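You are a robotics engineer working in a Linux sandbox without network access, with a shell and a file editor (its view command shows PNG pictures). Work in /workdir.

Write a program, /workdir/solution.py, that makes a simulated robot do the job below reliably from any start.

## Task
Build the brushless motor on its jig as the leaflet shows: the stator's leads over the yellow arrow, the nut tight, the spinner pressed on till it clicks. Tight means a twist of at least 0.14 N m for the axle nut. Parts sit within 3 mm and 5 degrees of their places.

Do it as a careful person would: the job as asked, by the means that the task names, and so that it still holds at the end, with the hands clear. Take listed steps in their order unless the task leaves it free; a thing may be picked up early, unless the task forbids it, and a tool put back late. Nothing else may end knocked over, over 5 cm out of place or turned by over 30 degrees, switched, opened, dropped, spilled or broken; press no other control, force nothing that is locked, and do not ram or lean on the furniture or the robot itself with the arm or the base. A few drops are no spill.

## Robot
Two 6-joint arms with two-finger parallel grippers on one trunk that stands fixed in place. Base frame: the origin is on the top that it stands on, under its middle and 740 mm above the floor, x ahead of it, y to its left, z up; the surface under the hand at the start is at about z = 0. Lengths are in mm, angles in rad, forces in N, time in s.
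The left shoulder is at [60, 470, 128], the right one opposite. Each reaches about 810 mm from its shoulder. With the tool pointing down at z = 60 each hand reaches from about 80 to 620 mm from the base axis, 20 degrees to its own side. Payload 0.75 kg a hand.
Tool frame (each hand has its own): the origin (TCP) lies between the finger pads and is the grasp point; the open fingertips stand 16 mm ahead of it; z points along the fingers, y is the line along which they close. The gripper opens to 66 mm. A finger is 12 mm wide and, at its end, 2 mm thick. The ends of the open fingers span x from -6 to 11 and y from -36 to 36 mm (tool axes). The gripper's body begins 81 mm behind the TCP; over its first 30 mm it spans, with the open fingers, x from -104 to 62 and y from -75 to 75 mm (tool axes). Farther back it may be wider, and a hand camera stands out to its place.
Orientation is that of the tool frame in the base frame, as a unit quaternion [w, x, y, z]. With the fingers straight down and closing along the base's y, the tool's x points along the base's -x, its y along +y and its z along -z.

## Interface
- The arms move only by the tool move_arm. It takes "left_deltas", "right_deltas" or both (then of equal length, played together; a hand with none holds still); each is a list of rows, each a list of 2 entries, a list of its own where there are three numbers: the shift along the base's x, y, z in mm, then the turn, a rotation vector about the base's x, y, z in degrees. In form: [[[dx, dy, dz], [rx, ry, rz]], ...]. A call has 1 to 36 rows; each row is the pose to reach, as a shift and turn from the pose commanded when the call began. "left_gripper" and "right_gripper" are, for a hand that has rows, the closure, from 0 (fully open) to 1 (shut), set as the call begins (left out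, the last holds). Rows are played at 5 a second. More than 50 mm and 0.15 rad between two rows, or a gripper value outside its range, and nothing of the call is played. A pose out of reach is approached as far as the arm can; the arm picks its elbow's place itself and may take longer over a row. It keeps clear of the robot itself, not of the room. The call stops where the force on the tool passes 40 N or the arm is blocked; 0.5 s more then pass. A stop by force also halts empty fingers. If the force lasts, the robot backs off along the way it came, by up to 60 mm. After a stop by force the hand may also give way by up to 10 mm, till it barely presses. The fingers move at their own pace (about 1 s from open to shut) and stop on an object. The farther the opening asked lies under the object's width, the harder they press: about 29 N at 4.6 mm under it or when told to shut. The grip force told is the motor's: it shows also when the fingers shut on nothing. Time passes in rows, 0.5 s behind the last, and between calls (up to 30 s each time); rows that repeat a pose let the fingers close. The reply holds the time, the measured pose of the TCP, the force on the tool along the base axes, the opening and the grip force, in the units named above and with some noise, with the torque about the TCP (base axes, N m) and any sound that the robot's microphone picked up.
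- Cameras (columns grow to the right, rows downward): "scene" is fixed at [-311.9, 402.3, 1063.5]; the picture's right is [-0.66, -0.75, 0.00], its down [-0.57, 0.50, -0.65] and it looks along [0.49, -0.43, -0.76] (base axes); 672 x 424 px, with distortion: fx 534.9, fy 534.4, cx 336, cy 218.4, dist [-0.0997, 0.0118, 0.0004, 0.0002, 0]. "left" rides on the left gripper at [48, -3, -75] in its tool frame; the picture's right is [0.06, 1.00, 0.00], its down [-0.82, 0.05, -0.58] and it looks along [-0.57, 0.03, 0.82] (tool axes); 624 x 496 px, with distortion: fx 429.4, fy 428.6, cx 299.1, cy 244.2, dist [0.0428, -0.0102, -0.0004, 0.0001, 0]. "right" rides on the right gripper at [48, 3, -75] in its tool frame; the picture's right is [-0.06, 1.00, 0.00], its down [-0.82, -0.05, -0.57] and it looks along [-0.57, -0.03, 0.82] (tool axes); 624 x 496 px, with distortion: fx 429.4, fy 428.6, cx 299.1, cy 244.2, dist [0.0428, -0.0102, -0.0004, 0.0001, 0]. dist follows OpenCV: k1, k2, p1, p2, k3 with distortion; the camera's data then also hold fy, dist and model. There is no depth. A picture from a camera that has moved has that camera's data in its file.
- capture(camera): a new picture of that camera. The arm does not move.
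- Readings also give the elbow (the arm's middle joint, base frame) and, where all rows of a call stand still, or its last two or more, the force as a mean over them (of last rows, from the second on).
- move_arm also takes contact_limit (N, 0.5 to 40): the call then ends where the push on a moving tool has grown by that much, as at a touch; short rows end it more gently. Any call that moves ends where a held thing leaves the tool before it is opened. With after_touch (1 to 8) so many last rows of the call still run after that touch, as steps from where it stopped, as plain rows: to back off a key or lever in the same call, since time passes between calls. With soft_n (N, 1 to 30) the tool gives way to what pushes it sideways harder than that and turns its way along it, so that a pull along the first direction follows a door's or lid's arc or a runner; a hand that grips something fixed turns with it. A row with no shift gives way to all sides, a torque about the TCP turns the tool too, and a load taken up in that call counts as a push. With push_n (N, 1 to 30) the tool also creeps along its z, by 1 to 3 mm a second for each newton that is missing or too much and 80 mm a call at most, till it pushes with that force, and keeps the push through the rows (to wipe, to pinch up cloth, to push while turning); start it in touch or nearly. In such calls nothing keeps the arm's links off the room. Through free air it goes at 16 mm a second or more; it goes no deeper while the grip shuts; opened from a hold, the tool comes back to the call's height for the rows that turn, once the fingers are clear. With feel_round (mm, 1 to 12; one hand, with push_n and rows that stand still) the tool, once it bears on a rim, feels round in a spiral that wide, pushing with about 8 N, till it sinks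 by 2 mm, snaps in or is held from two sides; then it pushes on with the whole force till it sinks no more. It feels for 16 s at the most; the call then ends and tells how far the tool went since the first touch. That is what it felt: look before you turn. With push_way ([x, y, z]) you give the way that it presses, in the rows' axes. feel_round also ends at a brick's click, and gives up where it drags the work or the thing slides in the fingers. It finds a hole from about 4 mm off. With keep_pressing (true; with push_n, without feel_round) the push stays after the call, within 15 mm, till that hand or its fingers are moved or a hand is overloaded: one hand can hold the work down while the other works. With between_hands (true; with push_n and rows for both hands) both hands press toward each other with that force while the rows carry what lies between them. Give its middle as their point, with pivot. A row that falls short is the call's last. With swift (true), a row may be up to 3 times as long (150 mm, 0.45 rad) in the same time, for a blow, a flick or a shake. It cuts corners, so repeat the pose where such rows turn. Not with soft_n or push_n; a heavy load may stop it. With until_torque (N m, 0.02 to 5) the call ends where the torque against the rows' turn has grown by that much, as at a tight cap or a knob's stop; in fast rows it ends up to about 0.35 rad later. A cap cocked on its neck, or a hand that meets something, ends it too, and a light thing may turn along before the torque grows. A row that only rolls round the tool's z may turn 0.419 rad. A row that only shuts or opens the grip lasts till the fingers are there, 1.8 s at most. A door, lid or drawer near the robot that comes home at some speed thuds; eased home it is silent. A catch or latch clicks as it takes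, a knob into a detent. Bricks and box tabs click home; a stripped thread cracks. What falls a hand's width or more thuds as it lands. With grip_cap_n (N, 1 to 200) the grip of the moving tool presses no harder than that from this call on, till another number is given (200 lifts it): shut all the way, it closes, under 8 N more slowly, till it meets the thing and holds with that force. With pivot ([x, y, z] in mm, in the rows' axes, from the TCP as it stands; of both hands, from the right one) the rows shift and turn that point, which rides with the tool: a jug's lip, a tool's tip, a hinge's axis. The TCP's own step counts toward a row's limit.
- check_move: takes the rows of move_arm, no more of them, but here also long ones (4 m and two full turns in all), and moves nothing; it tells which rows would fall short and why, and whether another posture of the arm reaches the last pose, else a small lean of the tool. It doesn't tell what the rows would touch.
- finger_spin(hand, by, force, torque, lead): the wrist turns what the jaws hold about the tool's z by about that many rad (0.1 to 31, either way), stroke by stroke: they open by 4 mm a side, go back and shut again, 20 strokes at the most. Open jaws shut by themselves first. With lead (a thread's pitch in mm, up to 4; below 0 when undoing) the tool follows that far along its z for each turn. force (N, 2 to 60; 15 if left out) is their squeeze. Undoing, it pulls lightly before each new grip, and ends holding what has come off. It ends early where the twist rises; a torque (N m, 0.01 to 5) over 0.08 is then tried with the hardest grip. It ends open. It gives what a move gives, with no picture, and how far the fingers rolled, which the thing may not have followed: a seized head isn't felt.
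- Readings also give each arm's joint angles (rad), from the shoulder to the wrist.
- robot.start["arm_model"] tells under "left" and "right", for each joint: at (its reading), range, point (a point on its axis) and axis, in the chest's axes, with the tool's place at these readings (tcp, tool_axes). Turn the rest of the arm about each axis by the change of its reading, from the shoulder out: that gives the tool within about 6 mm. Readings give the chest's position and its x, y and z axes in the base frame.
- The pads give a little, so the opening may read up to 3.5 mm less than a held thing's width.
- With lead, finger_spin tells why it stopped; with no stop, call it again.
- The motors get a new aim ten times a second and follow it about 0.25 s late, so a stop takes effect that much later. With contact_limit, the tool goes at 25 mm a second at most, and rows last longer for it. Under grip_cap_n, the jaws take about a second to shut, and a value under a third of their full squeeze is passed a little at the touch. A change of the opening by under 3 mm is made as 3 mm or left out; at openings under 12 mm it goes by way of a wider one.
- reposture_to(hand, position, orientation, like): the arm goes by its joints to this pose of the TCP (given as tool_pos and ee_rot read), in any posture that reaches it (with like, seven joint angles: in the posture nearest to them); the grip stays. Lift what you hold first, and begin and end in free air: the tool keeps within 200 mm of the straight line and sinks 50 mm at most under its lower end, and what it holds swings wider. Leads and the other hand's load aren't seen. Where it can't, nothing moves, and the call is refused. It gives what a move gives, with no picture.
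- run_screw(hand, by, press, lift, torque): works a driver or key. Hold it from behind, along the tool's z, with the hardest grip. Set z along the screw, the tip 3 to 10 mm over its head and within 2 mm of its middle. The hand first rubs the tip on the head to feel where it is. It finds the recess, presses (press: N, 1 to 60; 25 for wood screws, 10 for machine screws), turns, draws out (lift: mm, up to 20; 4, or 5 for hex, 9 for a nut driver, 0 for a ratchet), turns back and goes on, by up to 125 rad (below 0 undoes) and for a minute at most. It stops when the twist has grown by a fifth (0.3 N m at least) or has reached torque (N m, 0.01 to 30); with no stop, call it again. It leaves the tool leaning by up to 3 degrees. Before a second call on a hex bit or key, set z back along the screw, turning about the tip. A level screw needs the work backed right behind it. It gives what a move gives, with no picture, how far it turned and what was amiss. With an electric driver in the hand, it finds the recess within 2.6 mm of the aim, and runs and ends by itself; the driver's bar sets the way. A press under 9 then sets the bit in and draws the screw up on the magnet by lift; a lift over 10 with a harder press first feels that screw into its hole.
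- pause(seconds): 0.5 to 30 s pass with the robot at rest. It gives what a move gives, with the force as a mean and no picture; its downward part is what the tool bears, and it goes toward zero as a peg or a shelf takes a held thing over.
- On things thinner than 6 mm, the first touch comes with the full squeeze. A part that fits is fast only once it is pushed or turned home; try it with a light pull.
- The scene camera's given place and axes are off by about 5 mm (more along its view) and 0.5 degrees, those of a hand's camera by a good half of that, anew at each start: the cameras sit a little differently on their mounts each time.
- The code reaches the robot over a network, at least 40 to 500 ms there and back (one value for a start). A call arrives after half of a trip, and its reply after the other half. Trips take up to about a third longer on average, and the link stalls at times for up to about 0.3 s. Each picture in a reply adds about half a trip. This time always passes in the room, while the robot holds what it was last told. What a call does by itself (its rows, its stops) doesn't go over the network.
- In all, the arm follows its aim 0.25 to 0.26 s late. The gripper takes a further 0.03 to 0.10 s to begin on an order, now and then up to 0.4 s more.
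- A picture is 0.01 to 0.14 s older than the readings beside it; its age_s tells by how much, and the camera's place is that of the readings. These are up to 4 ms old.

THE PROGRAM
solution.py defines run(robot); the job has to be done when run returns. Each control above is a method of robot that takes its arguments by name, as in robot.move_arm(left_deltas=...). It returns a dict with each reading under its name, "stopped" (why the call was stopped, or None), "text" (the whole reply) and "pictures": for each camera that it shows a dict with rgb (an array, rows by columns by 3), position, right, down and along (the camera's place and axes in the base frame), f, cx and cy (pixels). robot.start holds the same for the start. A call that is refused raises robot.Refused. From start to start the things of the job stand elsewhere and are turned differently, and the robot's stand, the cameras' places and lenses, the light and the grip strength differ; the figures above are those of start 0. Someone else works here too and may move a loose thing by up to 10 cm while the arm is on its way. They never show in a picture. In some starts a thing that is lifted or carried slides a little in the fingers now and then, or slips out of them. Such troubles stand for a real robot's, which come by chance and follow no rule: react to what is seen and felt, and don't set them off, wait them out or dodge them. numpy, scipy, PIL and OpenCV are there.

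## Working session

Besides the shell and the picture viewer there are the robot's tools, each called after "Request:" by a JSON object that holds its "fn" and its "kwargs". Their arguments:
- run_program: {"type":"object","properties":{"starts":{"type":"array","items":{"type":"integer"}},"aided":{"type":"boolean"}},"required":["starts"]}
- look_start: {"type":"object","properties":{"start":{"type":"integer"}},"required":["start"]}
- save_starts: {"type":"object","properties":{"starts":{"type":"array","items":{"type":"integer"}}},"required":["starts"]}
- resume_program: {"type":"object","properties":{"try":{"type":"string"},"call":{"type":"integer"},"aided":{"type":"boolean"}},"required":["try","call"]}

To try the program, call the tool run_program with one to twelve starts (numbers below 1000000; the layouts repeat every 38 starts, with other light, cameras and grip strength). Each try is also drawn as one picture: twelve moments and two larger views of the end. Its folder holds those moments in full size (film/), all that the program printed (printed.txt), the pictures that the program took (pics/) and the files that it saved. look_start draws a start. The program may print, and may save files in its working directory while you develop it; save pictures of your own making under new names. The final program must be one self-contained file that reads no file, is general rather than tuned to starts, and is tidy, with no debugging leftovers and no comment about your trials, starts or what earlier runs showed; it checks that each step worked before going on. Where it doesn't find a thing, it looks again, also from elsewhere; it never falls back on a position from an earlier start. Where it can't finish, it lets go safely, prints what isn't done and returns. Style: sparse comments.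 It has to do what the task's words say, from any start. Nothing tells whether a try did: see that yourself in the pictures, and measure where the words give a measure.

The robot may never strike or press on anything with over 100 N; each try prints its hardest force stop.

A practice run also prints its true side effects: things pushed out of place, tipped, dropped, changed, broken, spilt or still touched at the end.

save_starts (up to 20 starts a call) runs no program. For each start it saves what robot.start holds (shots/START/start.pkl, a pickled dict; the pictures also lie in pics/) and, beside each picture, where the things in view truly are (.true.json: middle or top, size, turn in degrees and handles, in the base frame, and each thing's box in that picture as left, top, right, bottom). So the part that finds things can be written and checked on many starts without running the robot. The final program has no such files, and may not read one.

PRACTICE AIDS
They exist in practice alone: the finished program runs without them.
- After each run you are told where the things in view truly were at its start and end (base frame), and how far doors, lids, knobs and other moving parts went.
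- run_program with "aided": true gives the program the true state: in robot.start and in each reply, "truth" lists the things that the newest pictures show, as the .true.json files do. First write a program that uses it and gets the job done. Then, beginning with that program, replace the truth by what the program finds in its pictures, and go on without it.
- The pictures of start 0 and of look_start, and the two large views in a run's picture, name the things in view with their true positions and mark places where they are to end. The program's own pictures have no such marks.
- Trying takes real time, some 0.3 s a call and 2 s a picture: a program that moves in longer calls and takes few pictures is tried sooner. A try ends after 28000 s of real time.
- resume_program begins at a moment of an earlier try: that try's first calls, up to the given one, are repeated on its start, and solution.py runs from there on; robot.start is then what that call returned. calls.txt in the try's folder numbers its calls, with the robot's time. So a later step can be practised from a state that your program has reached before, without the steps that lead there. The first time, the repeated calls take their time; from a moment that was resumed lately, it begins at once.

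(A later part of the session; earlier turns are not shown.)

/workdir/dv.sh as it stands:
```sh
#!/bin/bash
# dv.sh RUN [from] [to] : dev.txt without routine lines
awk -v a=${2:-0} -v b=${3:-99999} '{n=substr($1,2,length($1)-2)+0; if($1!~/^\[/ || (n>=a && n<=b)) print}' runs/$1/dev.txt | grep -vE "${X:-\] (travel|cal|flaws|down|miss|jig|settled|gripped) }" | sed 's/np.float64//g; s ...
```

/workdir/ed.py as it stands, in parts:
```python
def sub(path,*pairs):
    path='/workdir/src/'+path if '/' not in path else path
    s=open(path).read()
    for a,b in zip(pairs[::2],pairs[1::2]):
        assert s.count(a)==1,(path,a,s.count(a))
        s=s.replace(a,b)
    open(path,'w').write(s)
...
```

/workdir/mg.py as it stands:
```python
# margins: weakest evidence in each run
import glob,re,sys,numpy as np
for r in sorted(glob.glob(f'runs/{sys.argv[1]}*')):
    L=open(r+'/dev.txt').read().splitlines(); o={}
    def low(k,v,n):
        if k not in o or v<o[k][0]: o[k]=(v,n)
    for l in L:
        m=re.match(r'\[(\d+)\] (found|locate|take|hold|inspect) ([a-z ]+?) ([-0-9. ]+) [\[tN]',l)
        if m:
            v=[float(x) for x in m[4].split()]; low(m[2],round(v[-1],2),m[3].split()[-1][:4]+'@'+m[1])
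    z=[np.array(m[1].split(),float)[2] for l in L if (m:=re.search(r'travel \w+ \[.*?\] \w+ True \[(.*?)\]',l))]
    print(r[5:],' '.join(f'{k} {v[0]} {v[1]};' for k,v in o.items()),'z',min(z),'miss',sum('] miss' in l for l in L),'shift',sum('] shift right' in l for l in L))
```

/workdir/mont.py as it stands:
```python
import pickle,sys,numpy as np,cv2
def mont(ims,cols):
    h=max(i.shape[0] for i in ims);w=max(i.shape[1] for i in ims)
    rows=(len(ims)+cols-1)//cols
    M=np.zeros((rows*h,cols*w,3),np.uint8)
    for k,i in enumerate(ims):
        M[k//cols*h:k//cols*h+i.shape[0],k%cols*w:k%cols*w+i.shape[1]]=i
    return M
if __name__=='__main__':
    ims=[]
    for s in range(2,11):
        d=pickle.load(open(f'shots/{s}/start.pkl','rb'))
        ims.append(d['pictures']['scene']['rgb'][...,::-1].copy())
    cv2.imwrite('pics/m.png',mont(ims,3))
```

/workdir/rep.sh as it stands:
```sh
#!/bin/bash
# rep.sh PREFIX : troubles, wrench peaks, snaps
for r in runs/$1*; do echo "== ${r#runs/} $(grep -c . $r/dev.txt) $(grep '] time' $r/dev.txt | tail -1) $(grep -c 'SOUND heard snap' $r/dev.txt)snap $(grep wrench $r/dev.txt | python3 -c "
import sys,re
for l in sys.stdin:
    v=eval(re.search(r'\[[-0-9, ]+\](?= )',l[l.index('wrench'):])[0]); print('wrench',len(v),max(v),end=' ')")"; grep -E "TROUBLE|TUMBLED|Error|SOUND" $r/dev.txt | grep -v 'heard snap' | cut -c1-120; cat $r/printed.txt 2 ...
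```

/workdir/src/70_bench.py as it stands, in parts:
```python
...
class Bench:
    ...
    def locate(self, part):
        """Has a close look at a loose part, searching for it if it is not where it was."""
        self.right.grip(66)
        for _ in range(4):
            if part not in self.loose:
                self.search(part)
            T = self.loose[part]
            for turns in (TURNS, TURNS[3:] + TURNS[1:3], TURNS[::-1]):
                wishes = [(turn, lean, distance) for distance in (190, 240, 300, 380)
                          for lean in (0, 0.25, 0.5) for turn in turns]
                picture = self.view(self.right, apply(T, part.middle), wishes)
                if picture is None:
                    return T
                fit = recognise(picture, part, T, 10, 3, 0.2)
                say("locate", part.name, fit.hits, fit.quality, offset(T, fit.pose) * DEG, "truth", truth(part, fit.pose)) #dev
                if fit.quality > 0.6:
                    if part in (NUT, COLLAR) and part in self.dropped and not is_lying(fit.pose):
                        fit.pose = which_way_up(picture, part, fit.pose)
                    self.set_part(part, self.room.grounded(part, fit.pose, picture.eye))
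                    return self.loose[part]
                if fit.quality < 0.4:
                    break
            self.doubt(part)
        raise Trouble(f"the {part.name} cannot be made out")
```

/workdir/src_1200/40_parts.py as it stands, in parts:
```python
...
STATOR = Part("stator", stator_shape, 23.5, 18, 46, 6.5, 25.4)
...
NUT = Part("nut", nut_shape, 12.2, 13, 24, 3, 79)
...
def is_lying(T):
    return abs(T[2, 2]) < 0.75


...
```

View /workdir/pics/m.png

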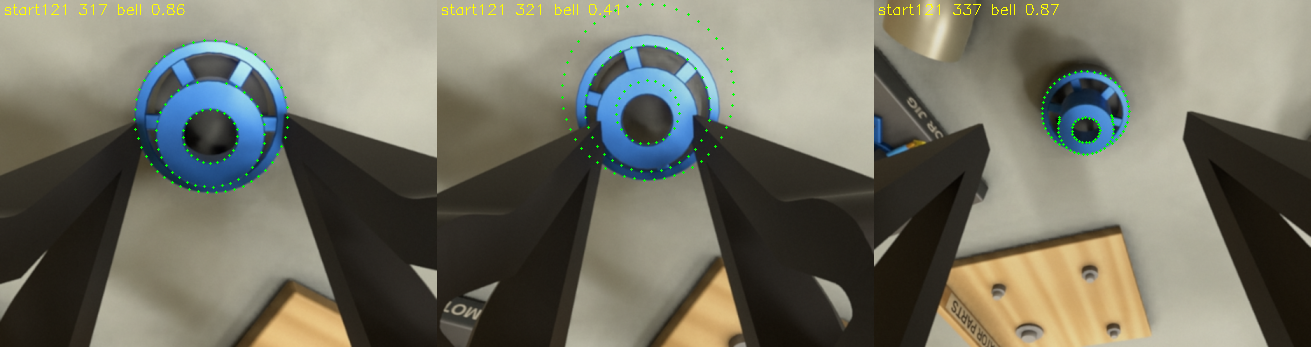

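Request:
{"fn": "run_program", "kwargs": {"starts": [125,127,128,129,130,131,132,133], "aided": true}}

```text
start 125: the program ran to its end; ended at 776 s after 529 calls; force stops 0; side effects: none; picture: runs/035_start125/film.png
truly, at the start (base frame, mm): wound stator middle [216.0, -142.0, 9.0], turned -73.0 degrees; ball bearing middle [261.0, 91.0, 23.0], turned -72.0 degrees; ball bearing middle [293.0, -9.0, 23.0], turned -72.0 degrees; brass spacer middle [383.0, 19.0, 24.0], turned -72.0 degrees; rotor bell middle [200.0, -379.0, 21.0], turned 63.0 degrees; axle collar middle [322.0, -337.0, 22.0], turned -95.0 degrees; axle nut middle [400.0, -254.0, 7.0], turned -173.0 degrees; spinner cap middle [294.0, -505.0, 19.0], turned 61.0 degrees; stator parts board middle [330.0, 55.0, 17.0], turned -72.0 degrees; motor jig middle [330.0, -150.0, 43.0], turned -90.0 degrees; rotor parts board middle [373.0, -386.0, 17.0], turned -95.0 degrees; motor leaflet middle [610.0, -203.0, 133.0], turned -91.0 degrees
truly, at the end (base frame, mm): wound stator middle [320.0, -150.0, 34.0], turned -89.0 degrees; ball bearing middle [330.0, -150.0, 64.0], turned -87.0 degrees; ball bearing middle [330.0, -150.0, 47.0], turned -87.0 degrees; brass spacer middle [330.0, -150.0, 56.0], turned -82.0 degrees; rotor bell middle [330.0, -150.0, 50.0], turned 79.0 degrees; spinner cap middle [330.0, -150.0, 89.0], turned -105.0 degrees; rotor parts board middle [373.0, -387.0, 17.0], turned -94.0 degrees; motor jig middle [330.0, -150.0, 43.0], turned -90.0 degrees; motor leaflet middle [610.0, -203.0, 133.0], turned -91.0 degrees

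start 127: the program ran to its end; ended at 719 s after 575 calls; force stops 0; side effects: none; picture: runs/035_start127/film.png
truly, at the start (base frame, mm): wound stator middle [146.0, 32.0, 9.0], turned 46.0 degrees; ball bearing middle [222.0, 93.0, 23.0], turned -95.0 degrees; ball bearing middle [214.0, -12.0, 23.0], turned -95.0 degrees; brass spacer middle [308.0, -20.0, 24.0], turned -95.0 degrees; rotor bell middle [198.0, -250.0, 21.0], turned -166.0 degrees; axle collar middle [290.0, -280.0, 22.0], turned -91.0 degrees; axle nut middle [467.0, -89.0, 7.0], turned -27.0 degrees; spinner cap middle [417.0, -481.0, 19.0], turned 127.0 degrees; stator parts board middle [273.0, 33.0, 17.0], turned -95.0 degrees; motor jig middle [330.0, -150.0, 43.0], turned -90.0 degrees; rotor parts board middle [345.0, -325.0, 17.0], turned -91.0 degrees; motor leaflet middle [617.0, -237.0, 133.0], turned -90.0 degrees
truly, at the end (base frame, mm): wound stator middle [319.0, -150.0, 34.0], turned -89.0 degrees; brass spacer middle [330.0, -150.0, 56.0], turned -111.0 degrees; rotor bell middle [330.0, -150.0, 50.0], turned 180.0 degrees; axle nut middle [330.0, -150.0, 86.0], turned 147.0 degrees; spinner cap middle [330.0, -150.0, 89.0], turned 103.0 degrees; rotor parts board middle [345.0, -325.0, 17.0], turned -91.0 degrees; motor leaflet middle [617.0, -237.0, 133.0], turned -90.0 degrees; motor jig middle [330.0, -150.0, 43.0], turned -90.0 degrees

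start 128: the program ran to its end; ended at 893 s after 526 calls; force stops 0; side effects: none; picture: runs/035_start128/film.png
truly, at the start (base frame, mm): wound stator middle [120.0, -155.0, 9.0], turned -112.0 degrees; ball bearing middle [157.0, 43.0, 23.0], turned -71.0 degrees; ball bearing middle [192.0, -56.0, 23.0], turned -71.0 degrees; brass spacer middle [282.0, -25.0, 24.0], turned -71.0 degrees; rotor bell middle [361.0, -219.0, 21.0], turned 30.0 degrees; axle collar middle [240.0, -382.0, 22.0], turned -83.0 degrees; axle nut middle [141.0, -240.0, 7.0], turned -27.0 degrees; spinner cap middle [192.0, -480.0, 20.0], turned -158.0 degrees; rotor parts board middle [300.0, -420.0, 17.0], turned -83.0 degrees; motor jig middle [230.0, -200.0, 43.0], turned -90.0 degrees; motor leaflet middle [519.0, -200.0, 133.0], turned -90.0 degrees
truly, at the end (base frame, mm): wound stator middle [219.0, -200.0, 34.0], turned -91.0 degrees; rotor bell middle [231.0, -200.0, 50.0], turned 46.0 degrees; spinner cap middle [231.0, -200.0, 89.0], turned -29.0 degrees; rotor parts board middle [300.0, -420.0, 17.0], turned -83.0 degrees; motor jig middle [230.0, -200.0, 43.0], turned -90.0 degrees; motor leaflet middle [519.0, -200.0, 133.0], turned -90.0 degrees

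start 129: the program ran to its end; ended at 888 s after 586 calls; force stops 0; side effects: none; picture: runs/035_start129/film.png
truly, at the start (base frame, mm): wound stator middle [395.0, 37.0, 21.0], turned 171.0 degrees; ball bearing middle [266.0, 57.0, 23.0], turned -79.0 degrees; ball bearing middle [286.0, -46.0, 23.0], turned -79.0 degrees; brass spacer middle [379.0, -29.0, 24.0], turned -79.0 degrees; rotor bell middle [210.0, -420.0, 21.0], turned -178.0 degrees; axle collar middle [295.0, -345.0, 22.0], turned -90.0 degrees; axle nut middle [541.0, -391.0, 7.0], turned 88.0 degrees; spinner cap middle [324.0, -523.0, 19.0], turned -103.0 degrees; rotor parts board middle [350.0, -390.0, 17.0], turned -90.0 degrees; motor jig middle [330.0, -200.0, 43.0], turned -90.0 degrees; motor leaflet middle [585.0, -141.0, 133.0], turned -96.0 degrees
truly, at the end (base frame, mm): wound stator middle [319.0, -200.0, 34.0], turned -90.0 degrees; rotor bell middle [330.0, -200.0, 50.0], turned -148.0 degrees; spinner cap middle [331.0, -200.0, 90.0], turned 98.0 degrees; rotor parts board middle [350.0, -390.0, 17.0], turned -90.0 degrees; motor jig middle [330.0, -200.0, 43.0], turned -90.0 degrees; motor leaflet middle [585.0, -141.0, 133.0], turned -96.0 degrees

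start 130: the program ran to its end; ended at 907 s after 578 calls; force stops 0; side effects: none; picture: runs/035_start130/film.png
truly, at the start (base frame, mm): wound stator middle [105.0, 39.0, 9.0], turned 32.0 degrees; ball bearing middle [154.0, 115.0, 23.0], turned -78.0 degrees; ball bearing middle [175.0, 13.0, 23.0], turned -78.0 degrees; brass spacer middle [268.0, 32.0, 24.0], turned -78.0 degrees; rotor bell middle [151.0, -268.0, 21.0], turned 84.0 degrees; axle collar middle [245.0, -295.0, 22.0], turned -90.0 degrees; axle nut middle [453.0, -389.0, 7.0], turned -172.0 degrees; spinner cap middle [378.0, -93.0, 19.0], turned -101.0 degrees; stator parts board middle [219.0, 73.0, 17.0], turned -78.0 degrees; motor jig middle [280.0, -150.0, 43.0], turned -90.0 degrees; motor leaflet middle [560.0, -92.0, 133.0], turned -90.0 degrees; rotor parts board middle [300.0, -340.0, 17.0], turned -90.0 degrees
truly, at the end (base frame, mm): wound stator middle [269.0, -150.0, 34.0], turned -90.0 degrees; brass spacer middle [280.0, -150.0, 56.0], turned -83.0 degrees; rotor bell middle [280.0, -151.0, 50.0], turned 69.0 degrees; spinner cap middle [280.0, -150.0, 90.0], turned 112.0 degrees; rotor parts board middle [300.0, -340.0, 17.0], turned -90.0 degrees; motor jig middle [280.0, -150.0, 43.0], turned -90.0 degrees

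start 131: the program ran to its end; ended at 856 s after 582 calls; force stops 0; side effects: none; picture: runs/035_start131/film.png
truly, at the start (base frame, mm): wound stator middle [292.0, 188.0, 9.0], turned -129.0 degrees; ball bearing middle [147.0, 96.0, 23.0], turned -83.0 degrees; ball bearing middle [160.0, -8.0, 23.0], turned -83.0 degrees; brass spacer middle [254.0, 4.0, 24.0], turned -83.0 degrees; rotor bell middle [106.0, -211.0, 21.0], turned -14.0 degrees; axle collar middle [210.0, -288.0, 22.0], turned -92.0 degrees; axle nut middle [135.0, -321.0, 7.0], turned -164.0 degrees; spinner cap middle [330.0, -111.0, 19.0], turned -116.0 degrees; rotor parts board middle [264.0, -335.0, 17.0], turned -92.0 degrees; motor leaflet middle [514.0, -190.0, 133.0], turned -89.0 degrees; motor jig middle [230.0, -150.0, 43.0], turned -90.0 degrees
truly, at the end (base frame, mm): wound stator middle [219.0, -150.0, 34.0], turned -90.0 degrees; rotor bell middle [231.0, -150.0, 50.0], turned 46.0 degrees; spinner cap middle [231.0, -150.0, 89.0], turned 19.0 degrees; rotor parts board middle [264.0, -335.0, 17.0], turned -92.0 degrees; motor leaflet middle [514.0, -190.0, 133.0], turned -89.0 degrees; motor jig middle [230.0, -150.0, 43.0], turned -90.0 degrees

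start 132: the program ran to its end; ended at 695 s after 533 calls; force stops 0; side effects: none; picture: runs/035_start132/film.png
truly, at the start (base frame, mm): wound stator middle [223.0, 74.0, 9.0], turned 154.0 degrees; ball bearing middle [202.0, -19.0, 23.0], turned -87.0 degrees; ball bearing middle [208.0, -124.0, 23.0], turned -87.0 degrees; brass spacer middle [302.0, -118.0, 24.0], turned -87.0 degrees; rotor bell middle [161.0, -239.0, 21.0], turned 23.0 degrees; axle collar middle [277.0, -374.0, 22.0], turned -91.0 degrees; axle nut middle [346.0, -382.0, 19.0], turned -17.0 degrees; spinner cap middle [237.0, -573.0, 19.0], turned -51.0 degrees; stator parts board middle [260.0, -71.0, 17.0], turned -87.0 degrees; rotor parts board middle [331.0, -420.0, 17.0], turned -91.0 degrees; motor jig middle [280.0, -250.0, 43.0], turned -90.0 degrees; motor leaflet middle [546.0, -290.0, 133.0], turned -90.0 degrees
truly, at the end (base frame, mm): wound stator middle [269.0, -250.0, 34.0], turned -90.0 degrees; brass spacer middle [280.0, -250.0, 56.0], turned -96.0 degrees; rotor bell middle [280.0, -250.0, 50.0], turned -7.0 degrees; spinner cap middle [280.0, -250.0, 89.0], turned -96.0 degrees; rotor parts board middle [331.0, -420.0, 17.0], turned -91.0 degrees; motor jig middle [280.0, -250.0, 43.0], turned -90.0 degrees; motor leaflet middle [546.0, -290.0, 133.0], turned -90.0 degrees

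start 133: the program ran to its end; ended at 1201 s after 818 calls; force stops 0; side effects: none; picture: runs/035_start133/film.png
truly, at the start (base frame, mm): wound stator middle [270.0, 92.0, 9.0], turned 88.0 degrees; ball bearing middle [319.0, 34.0, 23.0], turned -84.0 degrees; ball bearing middle [329.0, -71.0, 23.0], turned -84.0 degrees; brass spacer middle [424.0, -62.0, 24.0], turned -84.0 degrees; rotor bell middle [224.0, -417.0, 27.0], turned -101.0 degrees; axle collar middle [293.0, -363.0, 22.0], turned -93.0 degrees; axle nut middle [343.0, -405.0, 19.0], turned 131.0 degrees; spinner cap middle [204.0, -213.0, 19.0], turned 58.0 degrees; stator parts board middle [379.0, -16.0, 17.0], turned -84.0 degrees; motor jig middle [330.0, -200.0, 43.0], turned -90.0 degrees; rotor parts board middle [346.0, -411.0, 17.0], turned -93.0 degrees; motor leaflet middle [597.0, -195.0, 133.0], turned -90.0 degrees
truly, at the end (base frame, mm): wound stator middle [321.0, -201.0, 34.0], turned -91.0 degrees; rotor bell middle [332.0, -201.0, 50.0], turned -57.0 degrees; spinner cap middle [332.0, -201.0, 89.0], turned 95.0 degrees; rotor parts board middle [346.0, -411.0, 17.0], turned -93.0 degrees; motor jig middle [332.0, -201.0, 43.0], turned -91.0 degrees; motor leaflet middle [597.0, -195.0, 133.0], turned -90.0 degrees
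```

```bash
cd /workdir && ./rep.sh 035 && python3 mg.py 035 | tail -25
```

```text
== 035_start125 354 [529] time 1307.21 105.3 1snap wrench 6 22 
== 035_start127 355 [575] time 1342.57 107.11 1snap wrench 34 24 
== 035_start128 366 [526] time 1530.29 108.71 1snap wrench 28 23 
== 035_start129 376 [586] time 1515.83 122.72 1snap wrench 26 27 
== 035_start130 381 [578] time 1512.46 129.67 1snap wrench 6 23 
== 035_start131 391 [582] time 1477.77 139.65 1snap wrench 22 23 
== 035_start132 353 [533] time 1236.6 107.63 1snap wrench 6 23 
== 035_start133 494 [818] time 1880.69 210.53 1snap wrench 58 26 
[111] TROUBLE the stator slipped out of the hand 
[393] TROUBLE the upper bearing has turned in the hand 
[394] TROUBLE the upper bearing slipped out of the hand 
035_start125 found 0.8 spin@96; locate 0.9 bell@276; take 0.83 nut@368; hold 0.84 nut@384; inspect 0.74 nut@464; z -9.7 miss 19 shift 0
035_start127 found 0.81 spac@96; locate 0.85 spac@193; take 0.78 nut@380; hold 0.69 spin@525; inspect 0.81 nut@507; z -8.6 miss 19 shift 0
035_start128 found 0.75 coll@90; locate 0.91 spac@178; take 0.81 spin@445; hold 0.77 spin@451; inspect 0.84 nut@437; z -8.9 miss 18 shift 2
035_start129 found 0.81 spac@96; locate 0.87 spac@205; take 0.78 nut@377; hold 0.63 nut@430; inspect 0.78 nut@518; z -9.8 miss 19 shift 1
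035_start130 found 0.78 spac@93; locate 0.85 spac@261; take 0.84 bell@360; hold 0.79 spac@283; inspect 0.84 nut@515; z -6.3 miss 23 shift 1
035_start131 found 0.72 nut@90; locate 0.72 nut@387; take 0.59 nut@391; hold 0.71 nut@427; inspect 0.76 nut@508; z -7.8 miss 17 shift 2
035_start132 found 0.64 bell@96; locate 0.85 spac@192; take 0.71 nut@372; hold 0.8 nut@388; inspect 0.8 nut@455; z -9.9 miss 19 shift 0
035_start133 found 0.65 bear@422; locate 0.59 stat@142; take 0.62 stat@200; hold 0.17 bear@393; inspect 0.17 stat@126; z -15.3 miss 17 shift 6
```

```bash
cd /workdir && X='\] (down|miss|jig|cal|flaws|find|board|travel|settled|grasps|shift) ' W=150 ./dv.sh 035_start133 100 240; echo; X='\] (miss|jig|cal|flaws|travel|settled|grasps|shift) ' W=150 ./dv.sh 035_start133 380 450; grep wrench runs/035_start133/dev.txt
```

```text
[100] locate stator 86 1.0 [ 1.3  3.3 -6.0  0.9  0.5 -0.6] truth [ 2.9  1.3 -0.8] T0/0
[104] take stator 86 0.93 [-0.8  0.4 -0.5  0.3  0.6  0.0] truth [ 2.   1.3 -0.4] T1/0
[106] take stator 81 0.88 [ 0.3 -0.2  0.2  0.1 -0.1 -0.1] truth [ 2.3  1.1 -0.2] T1/0
[107] gripped 45.4 25.9 [-0.1  0.7  0.0 -0.6  0.1  0.1] [-3.6 -6.1  0.8]
[109] hold stator 45.4 78 0.91 [-0.4 -0.5  0.3  0.0 -0.3 -0.1] truth [2.7 0.1 0. ] T0/1
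[111] TROUBLE the stator slipped out of the hand 
[123] inspect stator 31 0.22 [ -1.9  -2.6  30.3   7.7 -12.8  -1.0] truth [ 174.6 -357.    47.8] T15/90
[126] inspect stator 54 0.17 [ -4.5  -6.7  -1.6  30.3 -17.6 -10.6] truth [ 178.  -347.6   14.8] T35/90
[139] found stator 0.67 [1.4 2.5 1.2] T90/90
[142] locate stator 92 0.59 [ 0.1 -0.9  0.3 -0.4  0.4 -0.0] truth [1.6 2.6 0.4] T90/90
[145] locate stator 92 0.59 [-0.0 -0.8  0.2 -0.3  0.0 -0.0] truth [1.8 2.5 0.5] T90/90
[148] locate stator 99 0.63 [-0.7 -0.9 -0.2 -0.2 -0.3 -0.0] truth [2.1 1.8 0.7] T90/90
[167] take stator 103 0.66 [ 5.1 -2.1 -1.5 -0.8  0.2  0.0] truth [-2.   2.7 -3.2] T89/90
[169] take stator 111 0.67 [-0.2  0.4  0.2  0.3 -0.0 -0.0] truth [-1.8  2.8 -2.8] T89/90
[175] gripped 44.6 25.8 [-0.5  0.2 -0.6  0.3 -0.4 -0.2] [ 1.1 -2.2  1.7]
[177] hold stator 44.5 100 0.78 [-0.3 -0.1 -0.1 -0.2  0.2 -0.6] truth [-1.8  2.4 -3. ] T89/90
[194] locate stator 65 0.77 [ 1.4 -3.7 -4.4  2.4 -0.3 -0.0] truth [ 3.5  5.1 -5.6] T92/90
[198] take stator 100 0.64 [ 0.9 -1.2  1.1 -3.2  0.2  0.0] truth [1.2 1.2 0.3] T90/90
[200] take stator 94 0.62 [-0.1  0.2  0.2 -0.1 -0.4  0.0] truth [0.9 1.3 0.6] T89/90
[204] gripped 44.5 26.2 [-0.0  0.3 -2.3 -1.0  0.6  0.1] [0.9 2.2 6.7]
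[206] hold stator 44.6 91 0.69 [-0.7  0.3  0.1 -0.0  0.1 -2.2] truth [ 1.1  0.5 -0.8] T89/90
[225] regrip 45.1 [ 0.5 -0.1  0.5]

[382] locate upper bearing 60 1.0 [ 0.8 -0.3 -1.8  0.7 -2.2  0.0] truth [ 0.5 -0.2  0.9] T0/0
[386] take upper bearing 60 1.0 [-0.1 -0.3 -0.2  0.4  0.3  0.0] truth [ 0.5 -0.6  0.7] T0/0
[388] take upper bearing 60 1.0 [ 0.0  0.2  0.0  0.0 -0.1  0.0] truth [ 0.5 -0.4  0.8] T0/0
[391] gripped 24.4 26.3 [ 0.6 -0.2  0.5 -1.4 -0.2  0.3] [-3.3 -3.5  0.8]
[393] hold upper bearing 25.2 14 0.17 [ 16.3 -10.9   1.0 -19.3 -79.9   0.0] truth [ 3.  -6.8 25.6] T82/72
[393] TROUBLE the upper bearing has turned in the hand 
[394] TROUBLE the upper bearing slipped out of the hand 
[406] inspect upper bearing 29 0.22 [-1.5 -7.1  1.7 -8.9 -0.2  0.1] truth [-1.  -6.3 18.6] T9/0
[409] inspect upper bearing 26 0.19 [-1.2 -0.6  1.5  7.8 28.8  1.1] truth [ 0.5 -0.7 17.9] T30/0
[422] find upper bearing [(0.65, ([338.0, -63.0,  27.0])), (0.64, ([272.0,  58.0,  26.0])), (0.54, ([287.0, -87.0,  25.0]))]
[422] found upper bearing 0.65 [0.7 0.8 2.3] T90/90
[425] locate upper bearing 38 0.83 [ 4.7 -1.2  0.9  1.0 -0.1 -0.0] truth [ 1.7  1.3 -2.5] T90/90
[429] take upper bearing 85 0.8 [ 0.5 -0.9 -0.3 -0.2  0.5  0.0] truth [ 0.5 -0.2 -0.9] T90/90
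[431] take upper bearing 99 0.93 [-0.7  0.4 -0.3  0.2  0.0  0.0] truth [ 0.2 -0.1 -0.1] T90/90
[434] gripped 24.4 26.2 [ 0.9 -0.3  0.1  0.2 -0.8  0.5] [-4.1 -5.4  0.1]
[436] hold upper bearing 24.4 65 0.84 [-0.2 -0.3 -0.2  0.2  0.3 -0.0] truth [ 0.7 -0.6 -0.2] T90/90
[439] down 24.58 True [-20.9  13.2   0.1  -0.5  -0.6   1.0] [-7.6  3.2  0.0] 24.2 None
[440] down 17.58 True [-16.6   7.5   4.4  -0.6  -1.1   0.1] [-5.7  0.0  1.4] 24.2 None
[441] down 10.58 True [-8.0  4.6 -1.3  0.0 -0.1  0.3] [ 1.0 -0.4  2.7] 24.2 None
[442] down 3.58 True [-2.7  1.8  0.2  0.0  0.0  0.1] [-5.9  0.6  1.1] 24.2 None
[443] down 0.08 True [-0.8 -0.7 -0.3 -0.2 -0.2 -0.3] [-2.4  0.4  4.6] 24.2 None
[444] down -3.42 True [-0.7 -0.8 -0.1 -0.0 -0.3 -0.0] [-7.9  0.2  7.5] 24.2 None
[745] wrench 0.06 [0, -2, 10, 14, 10, 12, 9, 14, 11, 18, 9, 11, 18, 16, 15, 12, 15, 15, 22, 16, 18, 18, 14, 12, 20, 18, 18, 14, 8, 12, 11, 16, 12, 12, 15, 9, 12, 8, 10, 6, 8, 3, 6, 6, 6, 3, -2, -2, 0, 5, 8, 6, 9, 11, 15, 20, 22, 26] 22.9
```

```bash
cd /workdir && python3 fv.py 3 1.6 035_start133:142:170,40,450,280 148:170,40,450,280 169:170,40,450,280 194:170,40,450,280 200:170,40,450,280 206:170,40,450,280
```

```text
(no output)
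```

View /workdir/pics/m.png

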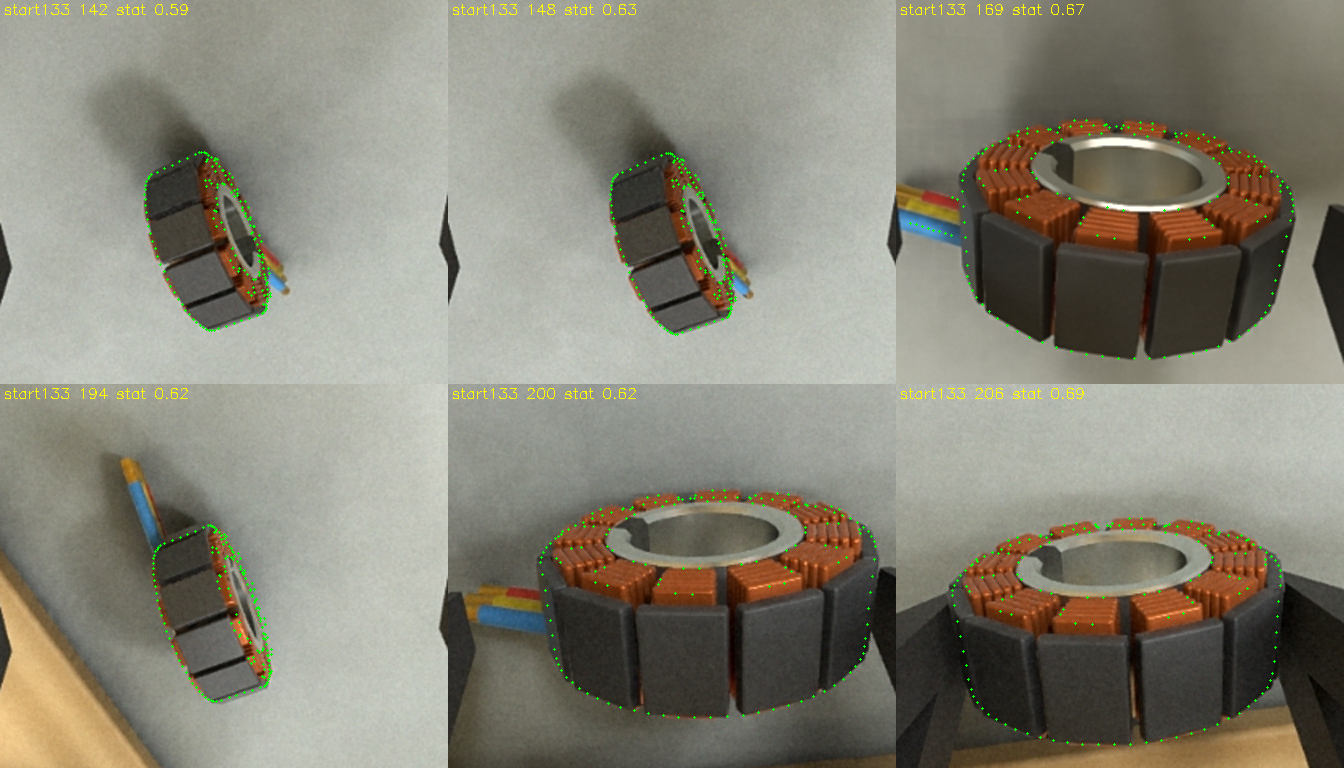

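```bash
cd /workdir && python3 - <<'EOF'
from ed import *
sub('src/70_bench.py','''                if fit.quality > 0.6:
                    if part in (NUT''','''                if fit.quality > (0.5 if part is STATOR and is_lying(T) else 0.6):
                    if part in (NUT''')
EOF
./build.sh devlog.py d7.py
```

```text
(no output)
```

Request:
{"fn": "run_program", "kwargs": {"starts": [134,135,136,137,138,139,140,141], "aided": true}}

```text
start 134: the program ran to its end; ended at 1040 s after 568 calls; force stops 0; side effects: none; picture: runs/036_start134/film.png
truly, at the start (base frame, mm): wound stator middle [103.0, 65.0, 9.0], turned 3.0 degrees; ball bearing middle [228.0, 129.0, 23.0], turned -98.0 degrees; ball bearing middle [214.0, 25.0, 23.0], turned -98.0 degrees; brass spacer middle [308.0, 11.0, 24.0], turned -98.0 degrees; rotor bell middle [328.0, -293.0, 33.0], turned 46.0 degrees; axle collar middle [255.0, -312.0, 22.0], turned -91.0 degrees; axle nut middle [354.0, -225.0, 7.0], turned -23.0 degrees; spinner cap middle [231.0, -390.0, 31.0], turned -154.0 degrees; stator parts board middle [275.0, 67.0, 17.0], turned -98.0 degrees; rotor parts board middle [309.0, -359.0, 17.0], turned -91.0 degrees; motor jig middle [230.0, -150.0, 43.0], turned -90.0 degrees; motor leaflet middle [519.0, -150.0, 133.0], turned -90.0 degrees
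truly, at the end (base frame, mm): wound stator middle [221.0, -151.0, 34.0], turned -92.0 degrees; rotor bell middle [232.0, -151.0, 50.0], turned 74.0 degrees; spinner cap middle [232.0, -151.0, 89.0], turned 7.0 degrees; rotor parts board middle [309.0, -359.0, 17.0], turned -91.0 degrees; motor leaflet middle [519.0, -150.0, 133.0], turned -90.0 degrees; motor jig middle [231.0, -151.0, 43.0], turned -92.0 degrees

start 135: the program ran to its end; ended at 869 s after 634 calls; force stops 0; side effects: none; picture: runs/036_start135/film.png
truly, at the start (base frame, mm): wound stator middle [188.0, 78.0, 9.0], turned -100.0 degrees; ball bearing middle [311.0, 130.0, 23.0], turned -88.0 degrees; ball bearing middle [314.0, 25.0, 23.0], turned -88.0 degrees; brass spacer middle [409.0, 28.0, 24.0], turned -88.0 degrees; rotor bell middle [207.0, -363.0, 21.0], turned -85.0 degrees; axle collar middle [294.0, -279.0, 22.0], turned -90.0 degrees; axle nut middle [393.0, -455.0, 7.0], turned -74.0 degrees; spinner cap middle [331.0, -400.0, 30.0], turned 85.0 degrees; rotor parts board middle [349.0, -324.0, 17.0], turned -90.0 degrees; motor jig middle [330.0, -150.0, 43.0], turned -90.0 degrees; motor leaflet middle [592.0, -131.0, 133.0], turned -88.0 degrees
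truly, at the end (base frame, mm): wound stator middle [319.0, -150.0, 34.0], turned -90.0 degrees; rotor bell middle [329.0, -151.0, 50.0], turned -104.0 degrees; spinner cap middle [330.0, -151.0, 90.0], turned -163.0 degrees; rotor parts board middle [348.0, -324.0, 17.0], turned -90.0 degrees; motor jig middle [330.0, -150.0, 43.0], turned -90.0 degrees; motor leaflet middle [592.0, -131.0, 133.0], turned -88.0 degrees

start 136: the program ran to its end; ended at 884 s after 563 calls; force stops 0; side effects: none; picture: runs/036_start136/film.png
truly, at the start (base frame, mm): wound stator middle [440.0, -93.0, 9.0], turned -114.0 degrees; ball bearing middle [309.0, 125.0, 23.0], turned -103.0 degrees; ball bearing middle [286.0, 23.0, 23.0], turned -103.0 degrees; brass spacer middle [378.0, 2.0, 24.0], turned -103.0 degrees; rotor bell middle [349.0, -404.0, 33.0], turned -47.0 degrees; axle collar middle [289.0, -323.0, 22.0], turned -97.0 degrees; axle nut middle [581.0, -378.0, 7.0], turned -18.0 degrees; spinner cap middle [458.0, -373.0, 19.0], turned 74.0 degrees; stator parts board middle [350.0, 60.0, 17.0], turned -103.0 degrees; rotor parts board middle [338.0, -375.0, 17.0], turned -97.0 degrees; motor jig middle [330.0, -150.0, 43.0], turned -90.0 degrees; motor leaflet middle [604.0, -117.0, 133.0], turned -89.0 degrees
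truly, at the end (base frame, mm): wound stator middle [320.0, -150.0, 34.0], turned -90.0 degrees; ball bearing middle [331.0, -150.0, 64.0], turned -103.0 degrees; ball bearing middle [330.0, -150.0, 47.0], turned -117.0 degrees; brass spacer middle [331.0, -150.0, 56.0], turned -102.0 degrees; rotor bell middle [331.0, -150.0, 50.0], turned -2.0 degrees; spinner cap middle [331.0, -150.0, 89.0], turned 106.0 degrees; rotor parts board middle [337.0, -375.0, 17.0], turned -97.0 degrees; motor jig middle [330.0, -150.0, 43.0], turned -90.0 degrees

start 137: the program ran to its end; ended at 1015 s after 620 calls; force stops 0; side effects: none; picture: runs/036_start137/film.png
truly, at the start (base frame, mm): wound stator middle [423.0, 143.0, 9.0], turned 98.0 degrees; ball bearing middle [311.0, 42.0, 23.0], turned -73.0 degrees; ball bearing middle [341.0, -59.0, 23.0], turned -73.0 degrees; brass spacer middle [432.0, -31.0, 24.0], turned -73.0 degrees; rotor bell middle [442.0, -504.0, 33.0], turned -106.0 degrees; axle collar middle [349.0, -367.0, 22.0], turned -94.0 degrees; axle nut middle [242.0, -364.0, 7.0], turned -23.0 degrees; spinner cap middle [198.0, -226.0, 19.0], turned 53.0 degrees; rotor parts board middle [400.0, -415.0, 17.0], turned -94.0 degrees; motor jig middle [330.0, -200.0, 43.0], turned -90.0 degrees; motor leaflet middle [619.0, -200.0, 133.0], turned -90.0 degrees
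truly, at the end (base frame, mm): wound stator middle [322.0, -203.0, 34.0], turned -95.0 degrees; rotor bell middle [333.0, -204.0, 50.0], turned -63.0 degrees; spinner cap middle [333.0, -204.0, 89.0], turned -169.0 degrees; rotor parts board middle [400.0, -415.0, 17.0], turned -94.0 degrees; motor jig middle [333.0, -204.0, 43.0], turned -94.0 degrees; motor leaflet middle [619.0, -200.0, 133.0], turned -90.0 degrees

start 138: the program ran to its end; ended at 907 s after 619 calls; force stops 0; side effects: none; picture: runs/036_start138/film.png
truly, at the start (base frame, mm): wound stator middle [416.0, 78.0, 9.0], turned 23.0 degrees; ball bearing middle [237.0, 81.0, 23.0], turned -89.0 degrees; ball bearing middle [238.0, -24.0, 23.0], turned -89.0 degrees; brass spacer middle [333.0, -23.0, 24.0], turned -89.0 degrees; rotor bell middle [150.0, -49.0, 21.0], turned 11.0 degrees; axle collar middle [223.0, -278.0, 22.0], turned -98.0 degrees; axle nut middle [181.0, -350.0, 19.0], turned 95.0 degrees; spinner cap middle [340.0, -336.0, 31.0], turned 81.0 degrees; stator parts board middle [293.0, 27.0, 17.0], turned -89.0 degrees; rotor parts board middle [272.0, -330.0, 17.0], turned -98.0 degrees; motor jig middle [280.0, -150.0, 43.0], turned -90.0 degrees; motor leaflet middle [569.0, -150.0, 133.0], turned -90.0 degrees
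truly, at the end (base frame, mm): wound stator middle [269.0, -150.0, 34.0], turned -90.0 degrees; rotor bell middle [280.0, -150.0, 50.0], turned 57.0 degrees; spinner cap middle [280.0, -150.0, 90.0], turned 105.0 degrees; rotor parts board middle [271.0, -330.0, 17.0], turned -97.0 degrees; motor jig middle [280.0, -150.0, 43.0], turned -90.0 degrees; motor leaflet middle [569.0, -150.0, 133.0], turned -90.0 degrees

start 139: the program ran to its end; ended at 838 s after 540 calls; force stops 0; side effects: none; picture: runs/036_start139/film.png
truly, at the start (base frame, mm): wound stator middle [149.0, 65.0, 15.0], turned -44.0 degrees; ball bearing middle [269.0, 138.0, 23.0], turned -122.0 degrees; ball bearing middle [213.0, 50.0, 23.0], turned -122.0 degrees; brass spacer middle [293.0, -1.0, 24.0], turned -122.0 degrees; rotor bell middle [443.0, -175.0, 21.0], turned -67.0 degrees; axle collar middle [324.0, -335.0, 22.0], turned -82.0 degrees; axle nut middle [444.0, -432.0, 19.0], turned -102.0 degrees; spinner cap middle [220.0, -211.0, 19.0], turned 161.0 degrees; stator parts board middle [286.0, 62.0, 17.0], turned -122.0 degrees; rotor parts board middle [385.0, -372.0, 17.0], turned -82.0 degrees; motor jig middle [330.0, -150.0, 43.0], turned -90.0 degrees; motor leaflet middle [610.0, -172.0, 133.0], turned -89.0 degrees
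truly, at the end (base frame, mm): wound stator middle [319.0, -149.0, 34.0], turned -92.0 degrees; rotor bell middle [330.0, -150.0, 50.0], turned -53.0 degrees; spinner cap middle [330.0, -150.0, 89.0], turned 122.0 degrees; rotor parts board middle [385.0, -372.0, 17.0], turned -82.0 degrees; motor jig middle [330.0, -150.0, 43.0], turned -90.0 degrees; motor leaflet middle [610.0, -172.0, 133.0], turned -89.0 degrees

start 140: the program ran to its end; ended at 996 s after 659 calls; force stops 0; side effects: none; picture: runs/036_start140/film.png
truly, at the start (base frame, mm): wound stator middle [352.0, 168.0, 17.0], turned -49.0 degrees; ball bearing middle [262.0, 131.0, 23.0], turned -97.0 degrees; ball bearing middle [250.0, 26.0, 23.0], turned -97.0 degrees; brass spacer middle [344.0, 15.0, 24.0], turned -97.0 degrees; rotor bell middle [199.0, -293.0, 21.0], turned 77.0 degrees; axle collar middle [327.0, -276.0, 22.0], turned -91.0 degrees; axle nut middle [200.0, -169.0, 7.0], turned -117.0 degrees; spinner cap middle [330.0, -479.0, 19.0], turned 134.0 degrees; stator parts board middle [310.0, 70.0, 17.0], turned -97.0 degrees; motor jig middle [330.0, -150.0, 43.0], turned -90.0 degrees; rotor parts board middle [381.0, -322.0, 17.0], turned -91.0 degrees; motor leaflet middle [607.0, -150.0, 133.0], turned -88.0 degrees
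truly, at the end (base frame, mm): wound stator middle [319.0, -150.0, 34.0], turned -90.0 degrees; brass spacer middle [330.0, -150.0, 56.0], turned -112.0 degrees; rotor bell middle [330.0, -150.0, 50.0], turned 76.0 degrees; axle nut middle [330.0, -150.0, 86.0], turned 17.0 degrees; spinner cap middle [330.0, -150.0, 89.0], turned 15.0 degrees; rotor parts board middle [381.0, -322.0, 17.0], turned -91.0 degrees; motor jig middle [330.0, -150.0, 43.0], turned -90.0 degrees; motor leaflet middle [607.0, -150.0, 133.0], turned -88.0 degrees

start 141: the program ran to its end; ended at 815 s after 580 calls; force stops 0; side effects: none; picture: runs/036_start141/film.png
truly, at the start (base frame, mm): wound stator middle [184.0, 158.0, 16.0], turned 85.0 degrees; ball bearing middle [191.0, 104.0, 23.0], turned -89.0 degrees; ball bearing middle [193.0, -1.0, 23.0], turned -89.0 degrees; brass spacer middle [288.0, 0.0, 24.0], turned -89.0 degrees; rotor bell middle [320.0, -265.0, 33.0], turned -47.0 degrees; axle collar middle [214.0, -301.0, 22.0], turned -81.0 degrees; axle nut middle [267.0, -397.0, 19.0], turned 112.0 degrees; spinner cap middle [230.0, -487.0, 19.0], turned -69.0 degrees; rotor parts board middle [275.0, -337.0, 17.0], turned -81.0 degrees; motor jig middle [230.0, -150.0, 43.0], turned -90.0 degrees; motor leaflet middle [506.0, -137.0, 133.0], turned -87.0 degrees
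truly, at the end (base frame, mm): wound stator middle [221.0, -151.0, 34.0], turned -91.0 degrees; ball bearing middle [231.0, -151.0, 47.0], turned -151.0 degrees; brass spacer middle [232.0, -152.0, 56.0], turned -90.0 degrees; rotor bell middle [231.0, -152.0, 50.0], turned -19.0 degrees; spinner cap middle [231.0, -152.0, 89.0], turned -73.0 degrees; rotor parts board middle [275.0, -338.0, 17.0], turned -81.0 degrees; motor leaflet middle [506.0, -137.0, 133.0], turned -87.0 degrees; motor jig middle [231.0, -151.0, 43.0], turned -91.0 degrees
```

```bash
cd /workdir && ./rep.sh 036 && python3 mg.py 036 | tail -25; grep -E "\] (jig|nut grip|stroke|wrench|=====) " runs/036_start137/dev.txt | awk '/===== nut/{f=1} /===== spinner/{f=0} f' | sed 's/np.float64//g' | cut -c1-150
```

```text
== 036_start134 400 [568] time 1680.72 129.8 1snap wrench 17 24 
== 036_start135 391 [634] time 1570.28 111.64 1snap wrench 42 25 
[281] TROUBLE the rotor bell slipped out of the hand 
== 036_start136 384 [563] time 1488.0 136.86 1snap wrench 9 22 
== 036_start137 412 [620] time 1603.09 134.38 1snap wrench 9 22 
[159] TROUBLE the stator slipped out of the hand 
== 036_start138 423 [619] time 1448.35 141.31 1snap wrench 9 22 
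== 036_start139 351 [540] time 1456.95 98.47 1snap wrench 40 27 
== 036_start140 429 [659] time 1692.37 140.28 1snap wrench 15 25 
[540] TROUBLE the spinner is not where it was 
== 036_start141 399 [580] time 1394.29 126.85 1snap wrench 7 25 
036_start134 found 0.8 coll@90; locate 0.85 spac@234; take 0.8 bell@312; hold 0.64 nut@402; inspect 0.72 spin@541; z -9.4 miss 20 shift 3
036_start135 found 0.82 coll@96; locate 0.9 spac@198; take 0.8 nut@398; hold 0.62 spin@561; inspect 0.17 bell@296; z -7.8 miss 21 shift 0
036_start136 found 0.63 spin@96; locate 0.69 spin@471; take 0.59 nut@360; hold 0.65 nut@367; inspect 0.89 spac@224; z -6.5 miss 17 shift 3
036_start137 found 0.81 spac@96; locate 0.85 spin@558; take 0.73 nut@441; hold 0.8 nut@453; inspect 0.13 stat@174; z -12.1 miss 19 shift 1
036_start138 found 0.73 spin@96; locate 0.83 spac@258; take 0.54 nut@423; hold 0.79 stat@187; inspect 0.87 nut@534; z -9.4 miss 20 shift 4
036_start139 found 0.79 spac@96; locate 0.87 spac@189; take 0.63 nut@349; hold 0.68 stat@126; inspect 0.76 nut@473; z -9.1 miss 18 shift 0
036_start140 found 0.75 spac@96; locate 0.0 spin@549; take 0.0 spin@540; hold 0.8 nut@438; inspect 0.79 nut@532; z -19.3 miss 20 shift 3
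036_start141 found 0.76 spac@87; locate 0.64 stat@92; take 0.76 nut@394; hold 0.79 nut@409; inspect 0.74 nut@484; z -9.5 miss 19 shift 3
[433] ===== nut
[453] jig 50 0.94 [-0.6 -0.2 -0.4  0.1  0.1  0.1]
[458] jig 51 0.91 [-0.2  0.2 -0.5 -0.0  0.1 -0.0]
[462] stroke True 0.09 1.47 0.05 [-3.6 -1.5  9.5] 23.0 [ -2.1   1.8 104.4]
[465] jig 59 0.98 [ 0.2  0.2 -0.6  0.3 -0.0 -0.1]
[475] nut grip 24.5 13.3 [-0.5 -0.2  1.0 -0.0 -0.2  0.2] [1.7 2.2 0.7]
[476] stroke True -2.63 2.67 0.02 [ 1.3  1.2 -1.2] 23.4 [  0.9   0.5 104.1]
[480] jig 58 0.97 [ 1.2 -1.7 -0.4  0.3 -0.1 -1.8]
[484] nut grip 25.0 6.7 [ 0.2  0.1 -0.6 -0.7  0.6 -0.2] [2.1 2.0 0.3]
[485] stroke True -2.68 2.61 0.09 [2.3 2.4 0.4] 23.4 [  0.6   1.3 104.5]
[488] jig 61 0.97 [ 0.6 -1.2 -0.4  0.2 -0.1 -1.4]
[493] nut grip 24.7 8.3 [ 0.2  0.4  0.0  0.5 -0.3 -0.4] [-3.8 -3.7  0.9]
[494] stroke True -2.72 2.59 0.04 [0.7 2.5 0.2] 23.4 [  0.4   2.3 100.0]
[497] jig 56 0.97 [ 0.2 -0.1 -0.2  0.3 -0.0 -0.0]
[503] nut grip 24.5 8.3 [ 0.1  0.1  0.2  0.2  0.4 -0.0] [ 3.6  2.2 -0.1]
[504] stroke True -2.68 2.62 0.06 [ 1.7  2.1 -0.7] 23.4 [  0.1   0.8 100.5]
[507] jig 58 0.94 [ 0.4 -0.8 -0.4  0.3 -0.1 -0.7]
[510] nut grip 24.5 15.8 [ 0.4 -0.1  0.4  0.0  0.2  0.1] [-0.2 -0.5 -0.2]
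[511] stroke True -2.69 0.19 0.03 [-5.2 -5.7  1.0] 24.5 [-1.4 -0.4 98.2]
[514] jig 59 0.95 [-0.1 -0.0 -0.6  0.2 -0.1 -0.1]
[518] nut grip 24.5 1.3 [ 0.1 -0.2  0.8 -0.1  0.6  0.1] [ 2.1 -1.6  0.4]
[519] stroke True -2.71 0.18 0.02 [-3.0 -4.1 -0.2] 23.6 [-1.3 -0.3 96.9]
[522] jig 58 0.89 [ 0.1  0.1 -0.5  0.2 -0.1 -0.0]
[527] nut grip 24.5 14.8 [-0.2  0.1 -0.0 -0.2 -0.4  0.4] [-1.8 -1.4  0.6]
[528] stroke False -2.72 -1.42 -0.07 [-1.5  0.1  0.2] 23.4 [ 1.9 -3.0 97.5]
[533] jig 68 0.84 [-0.2 -0.2 -0.4  0.1 -0.1  0.0]
[537] nut grip 23.0 33.3 [ 0.1  0.1 -0.2  0.2  0.4 -0.4] [-1.5 -1.3 -0.3]
[545] wrench 0.04 [0, -6, 2, 22, 14, 20, 11, 20, 22] 23.0
[551] jig 90 0.98 [ 0.1 -0.4 -0.1  0.0  0.1  0.0]
[554] jig 53 0.9 [ 0.4  0.2 -0.9 -0.2  0.0 -0.0]
```

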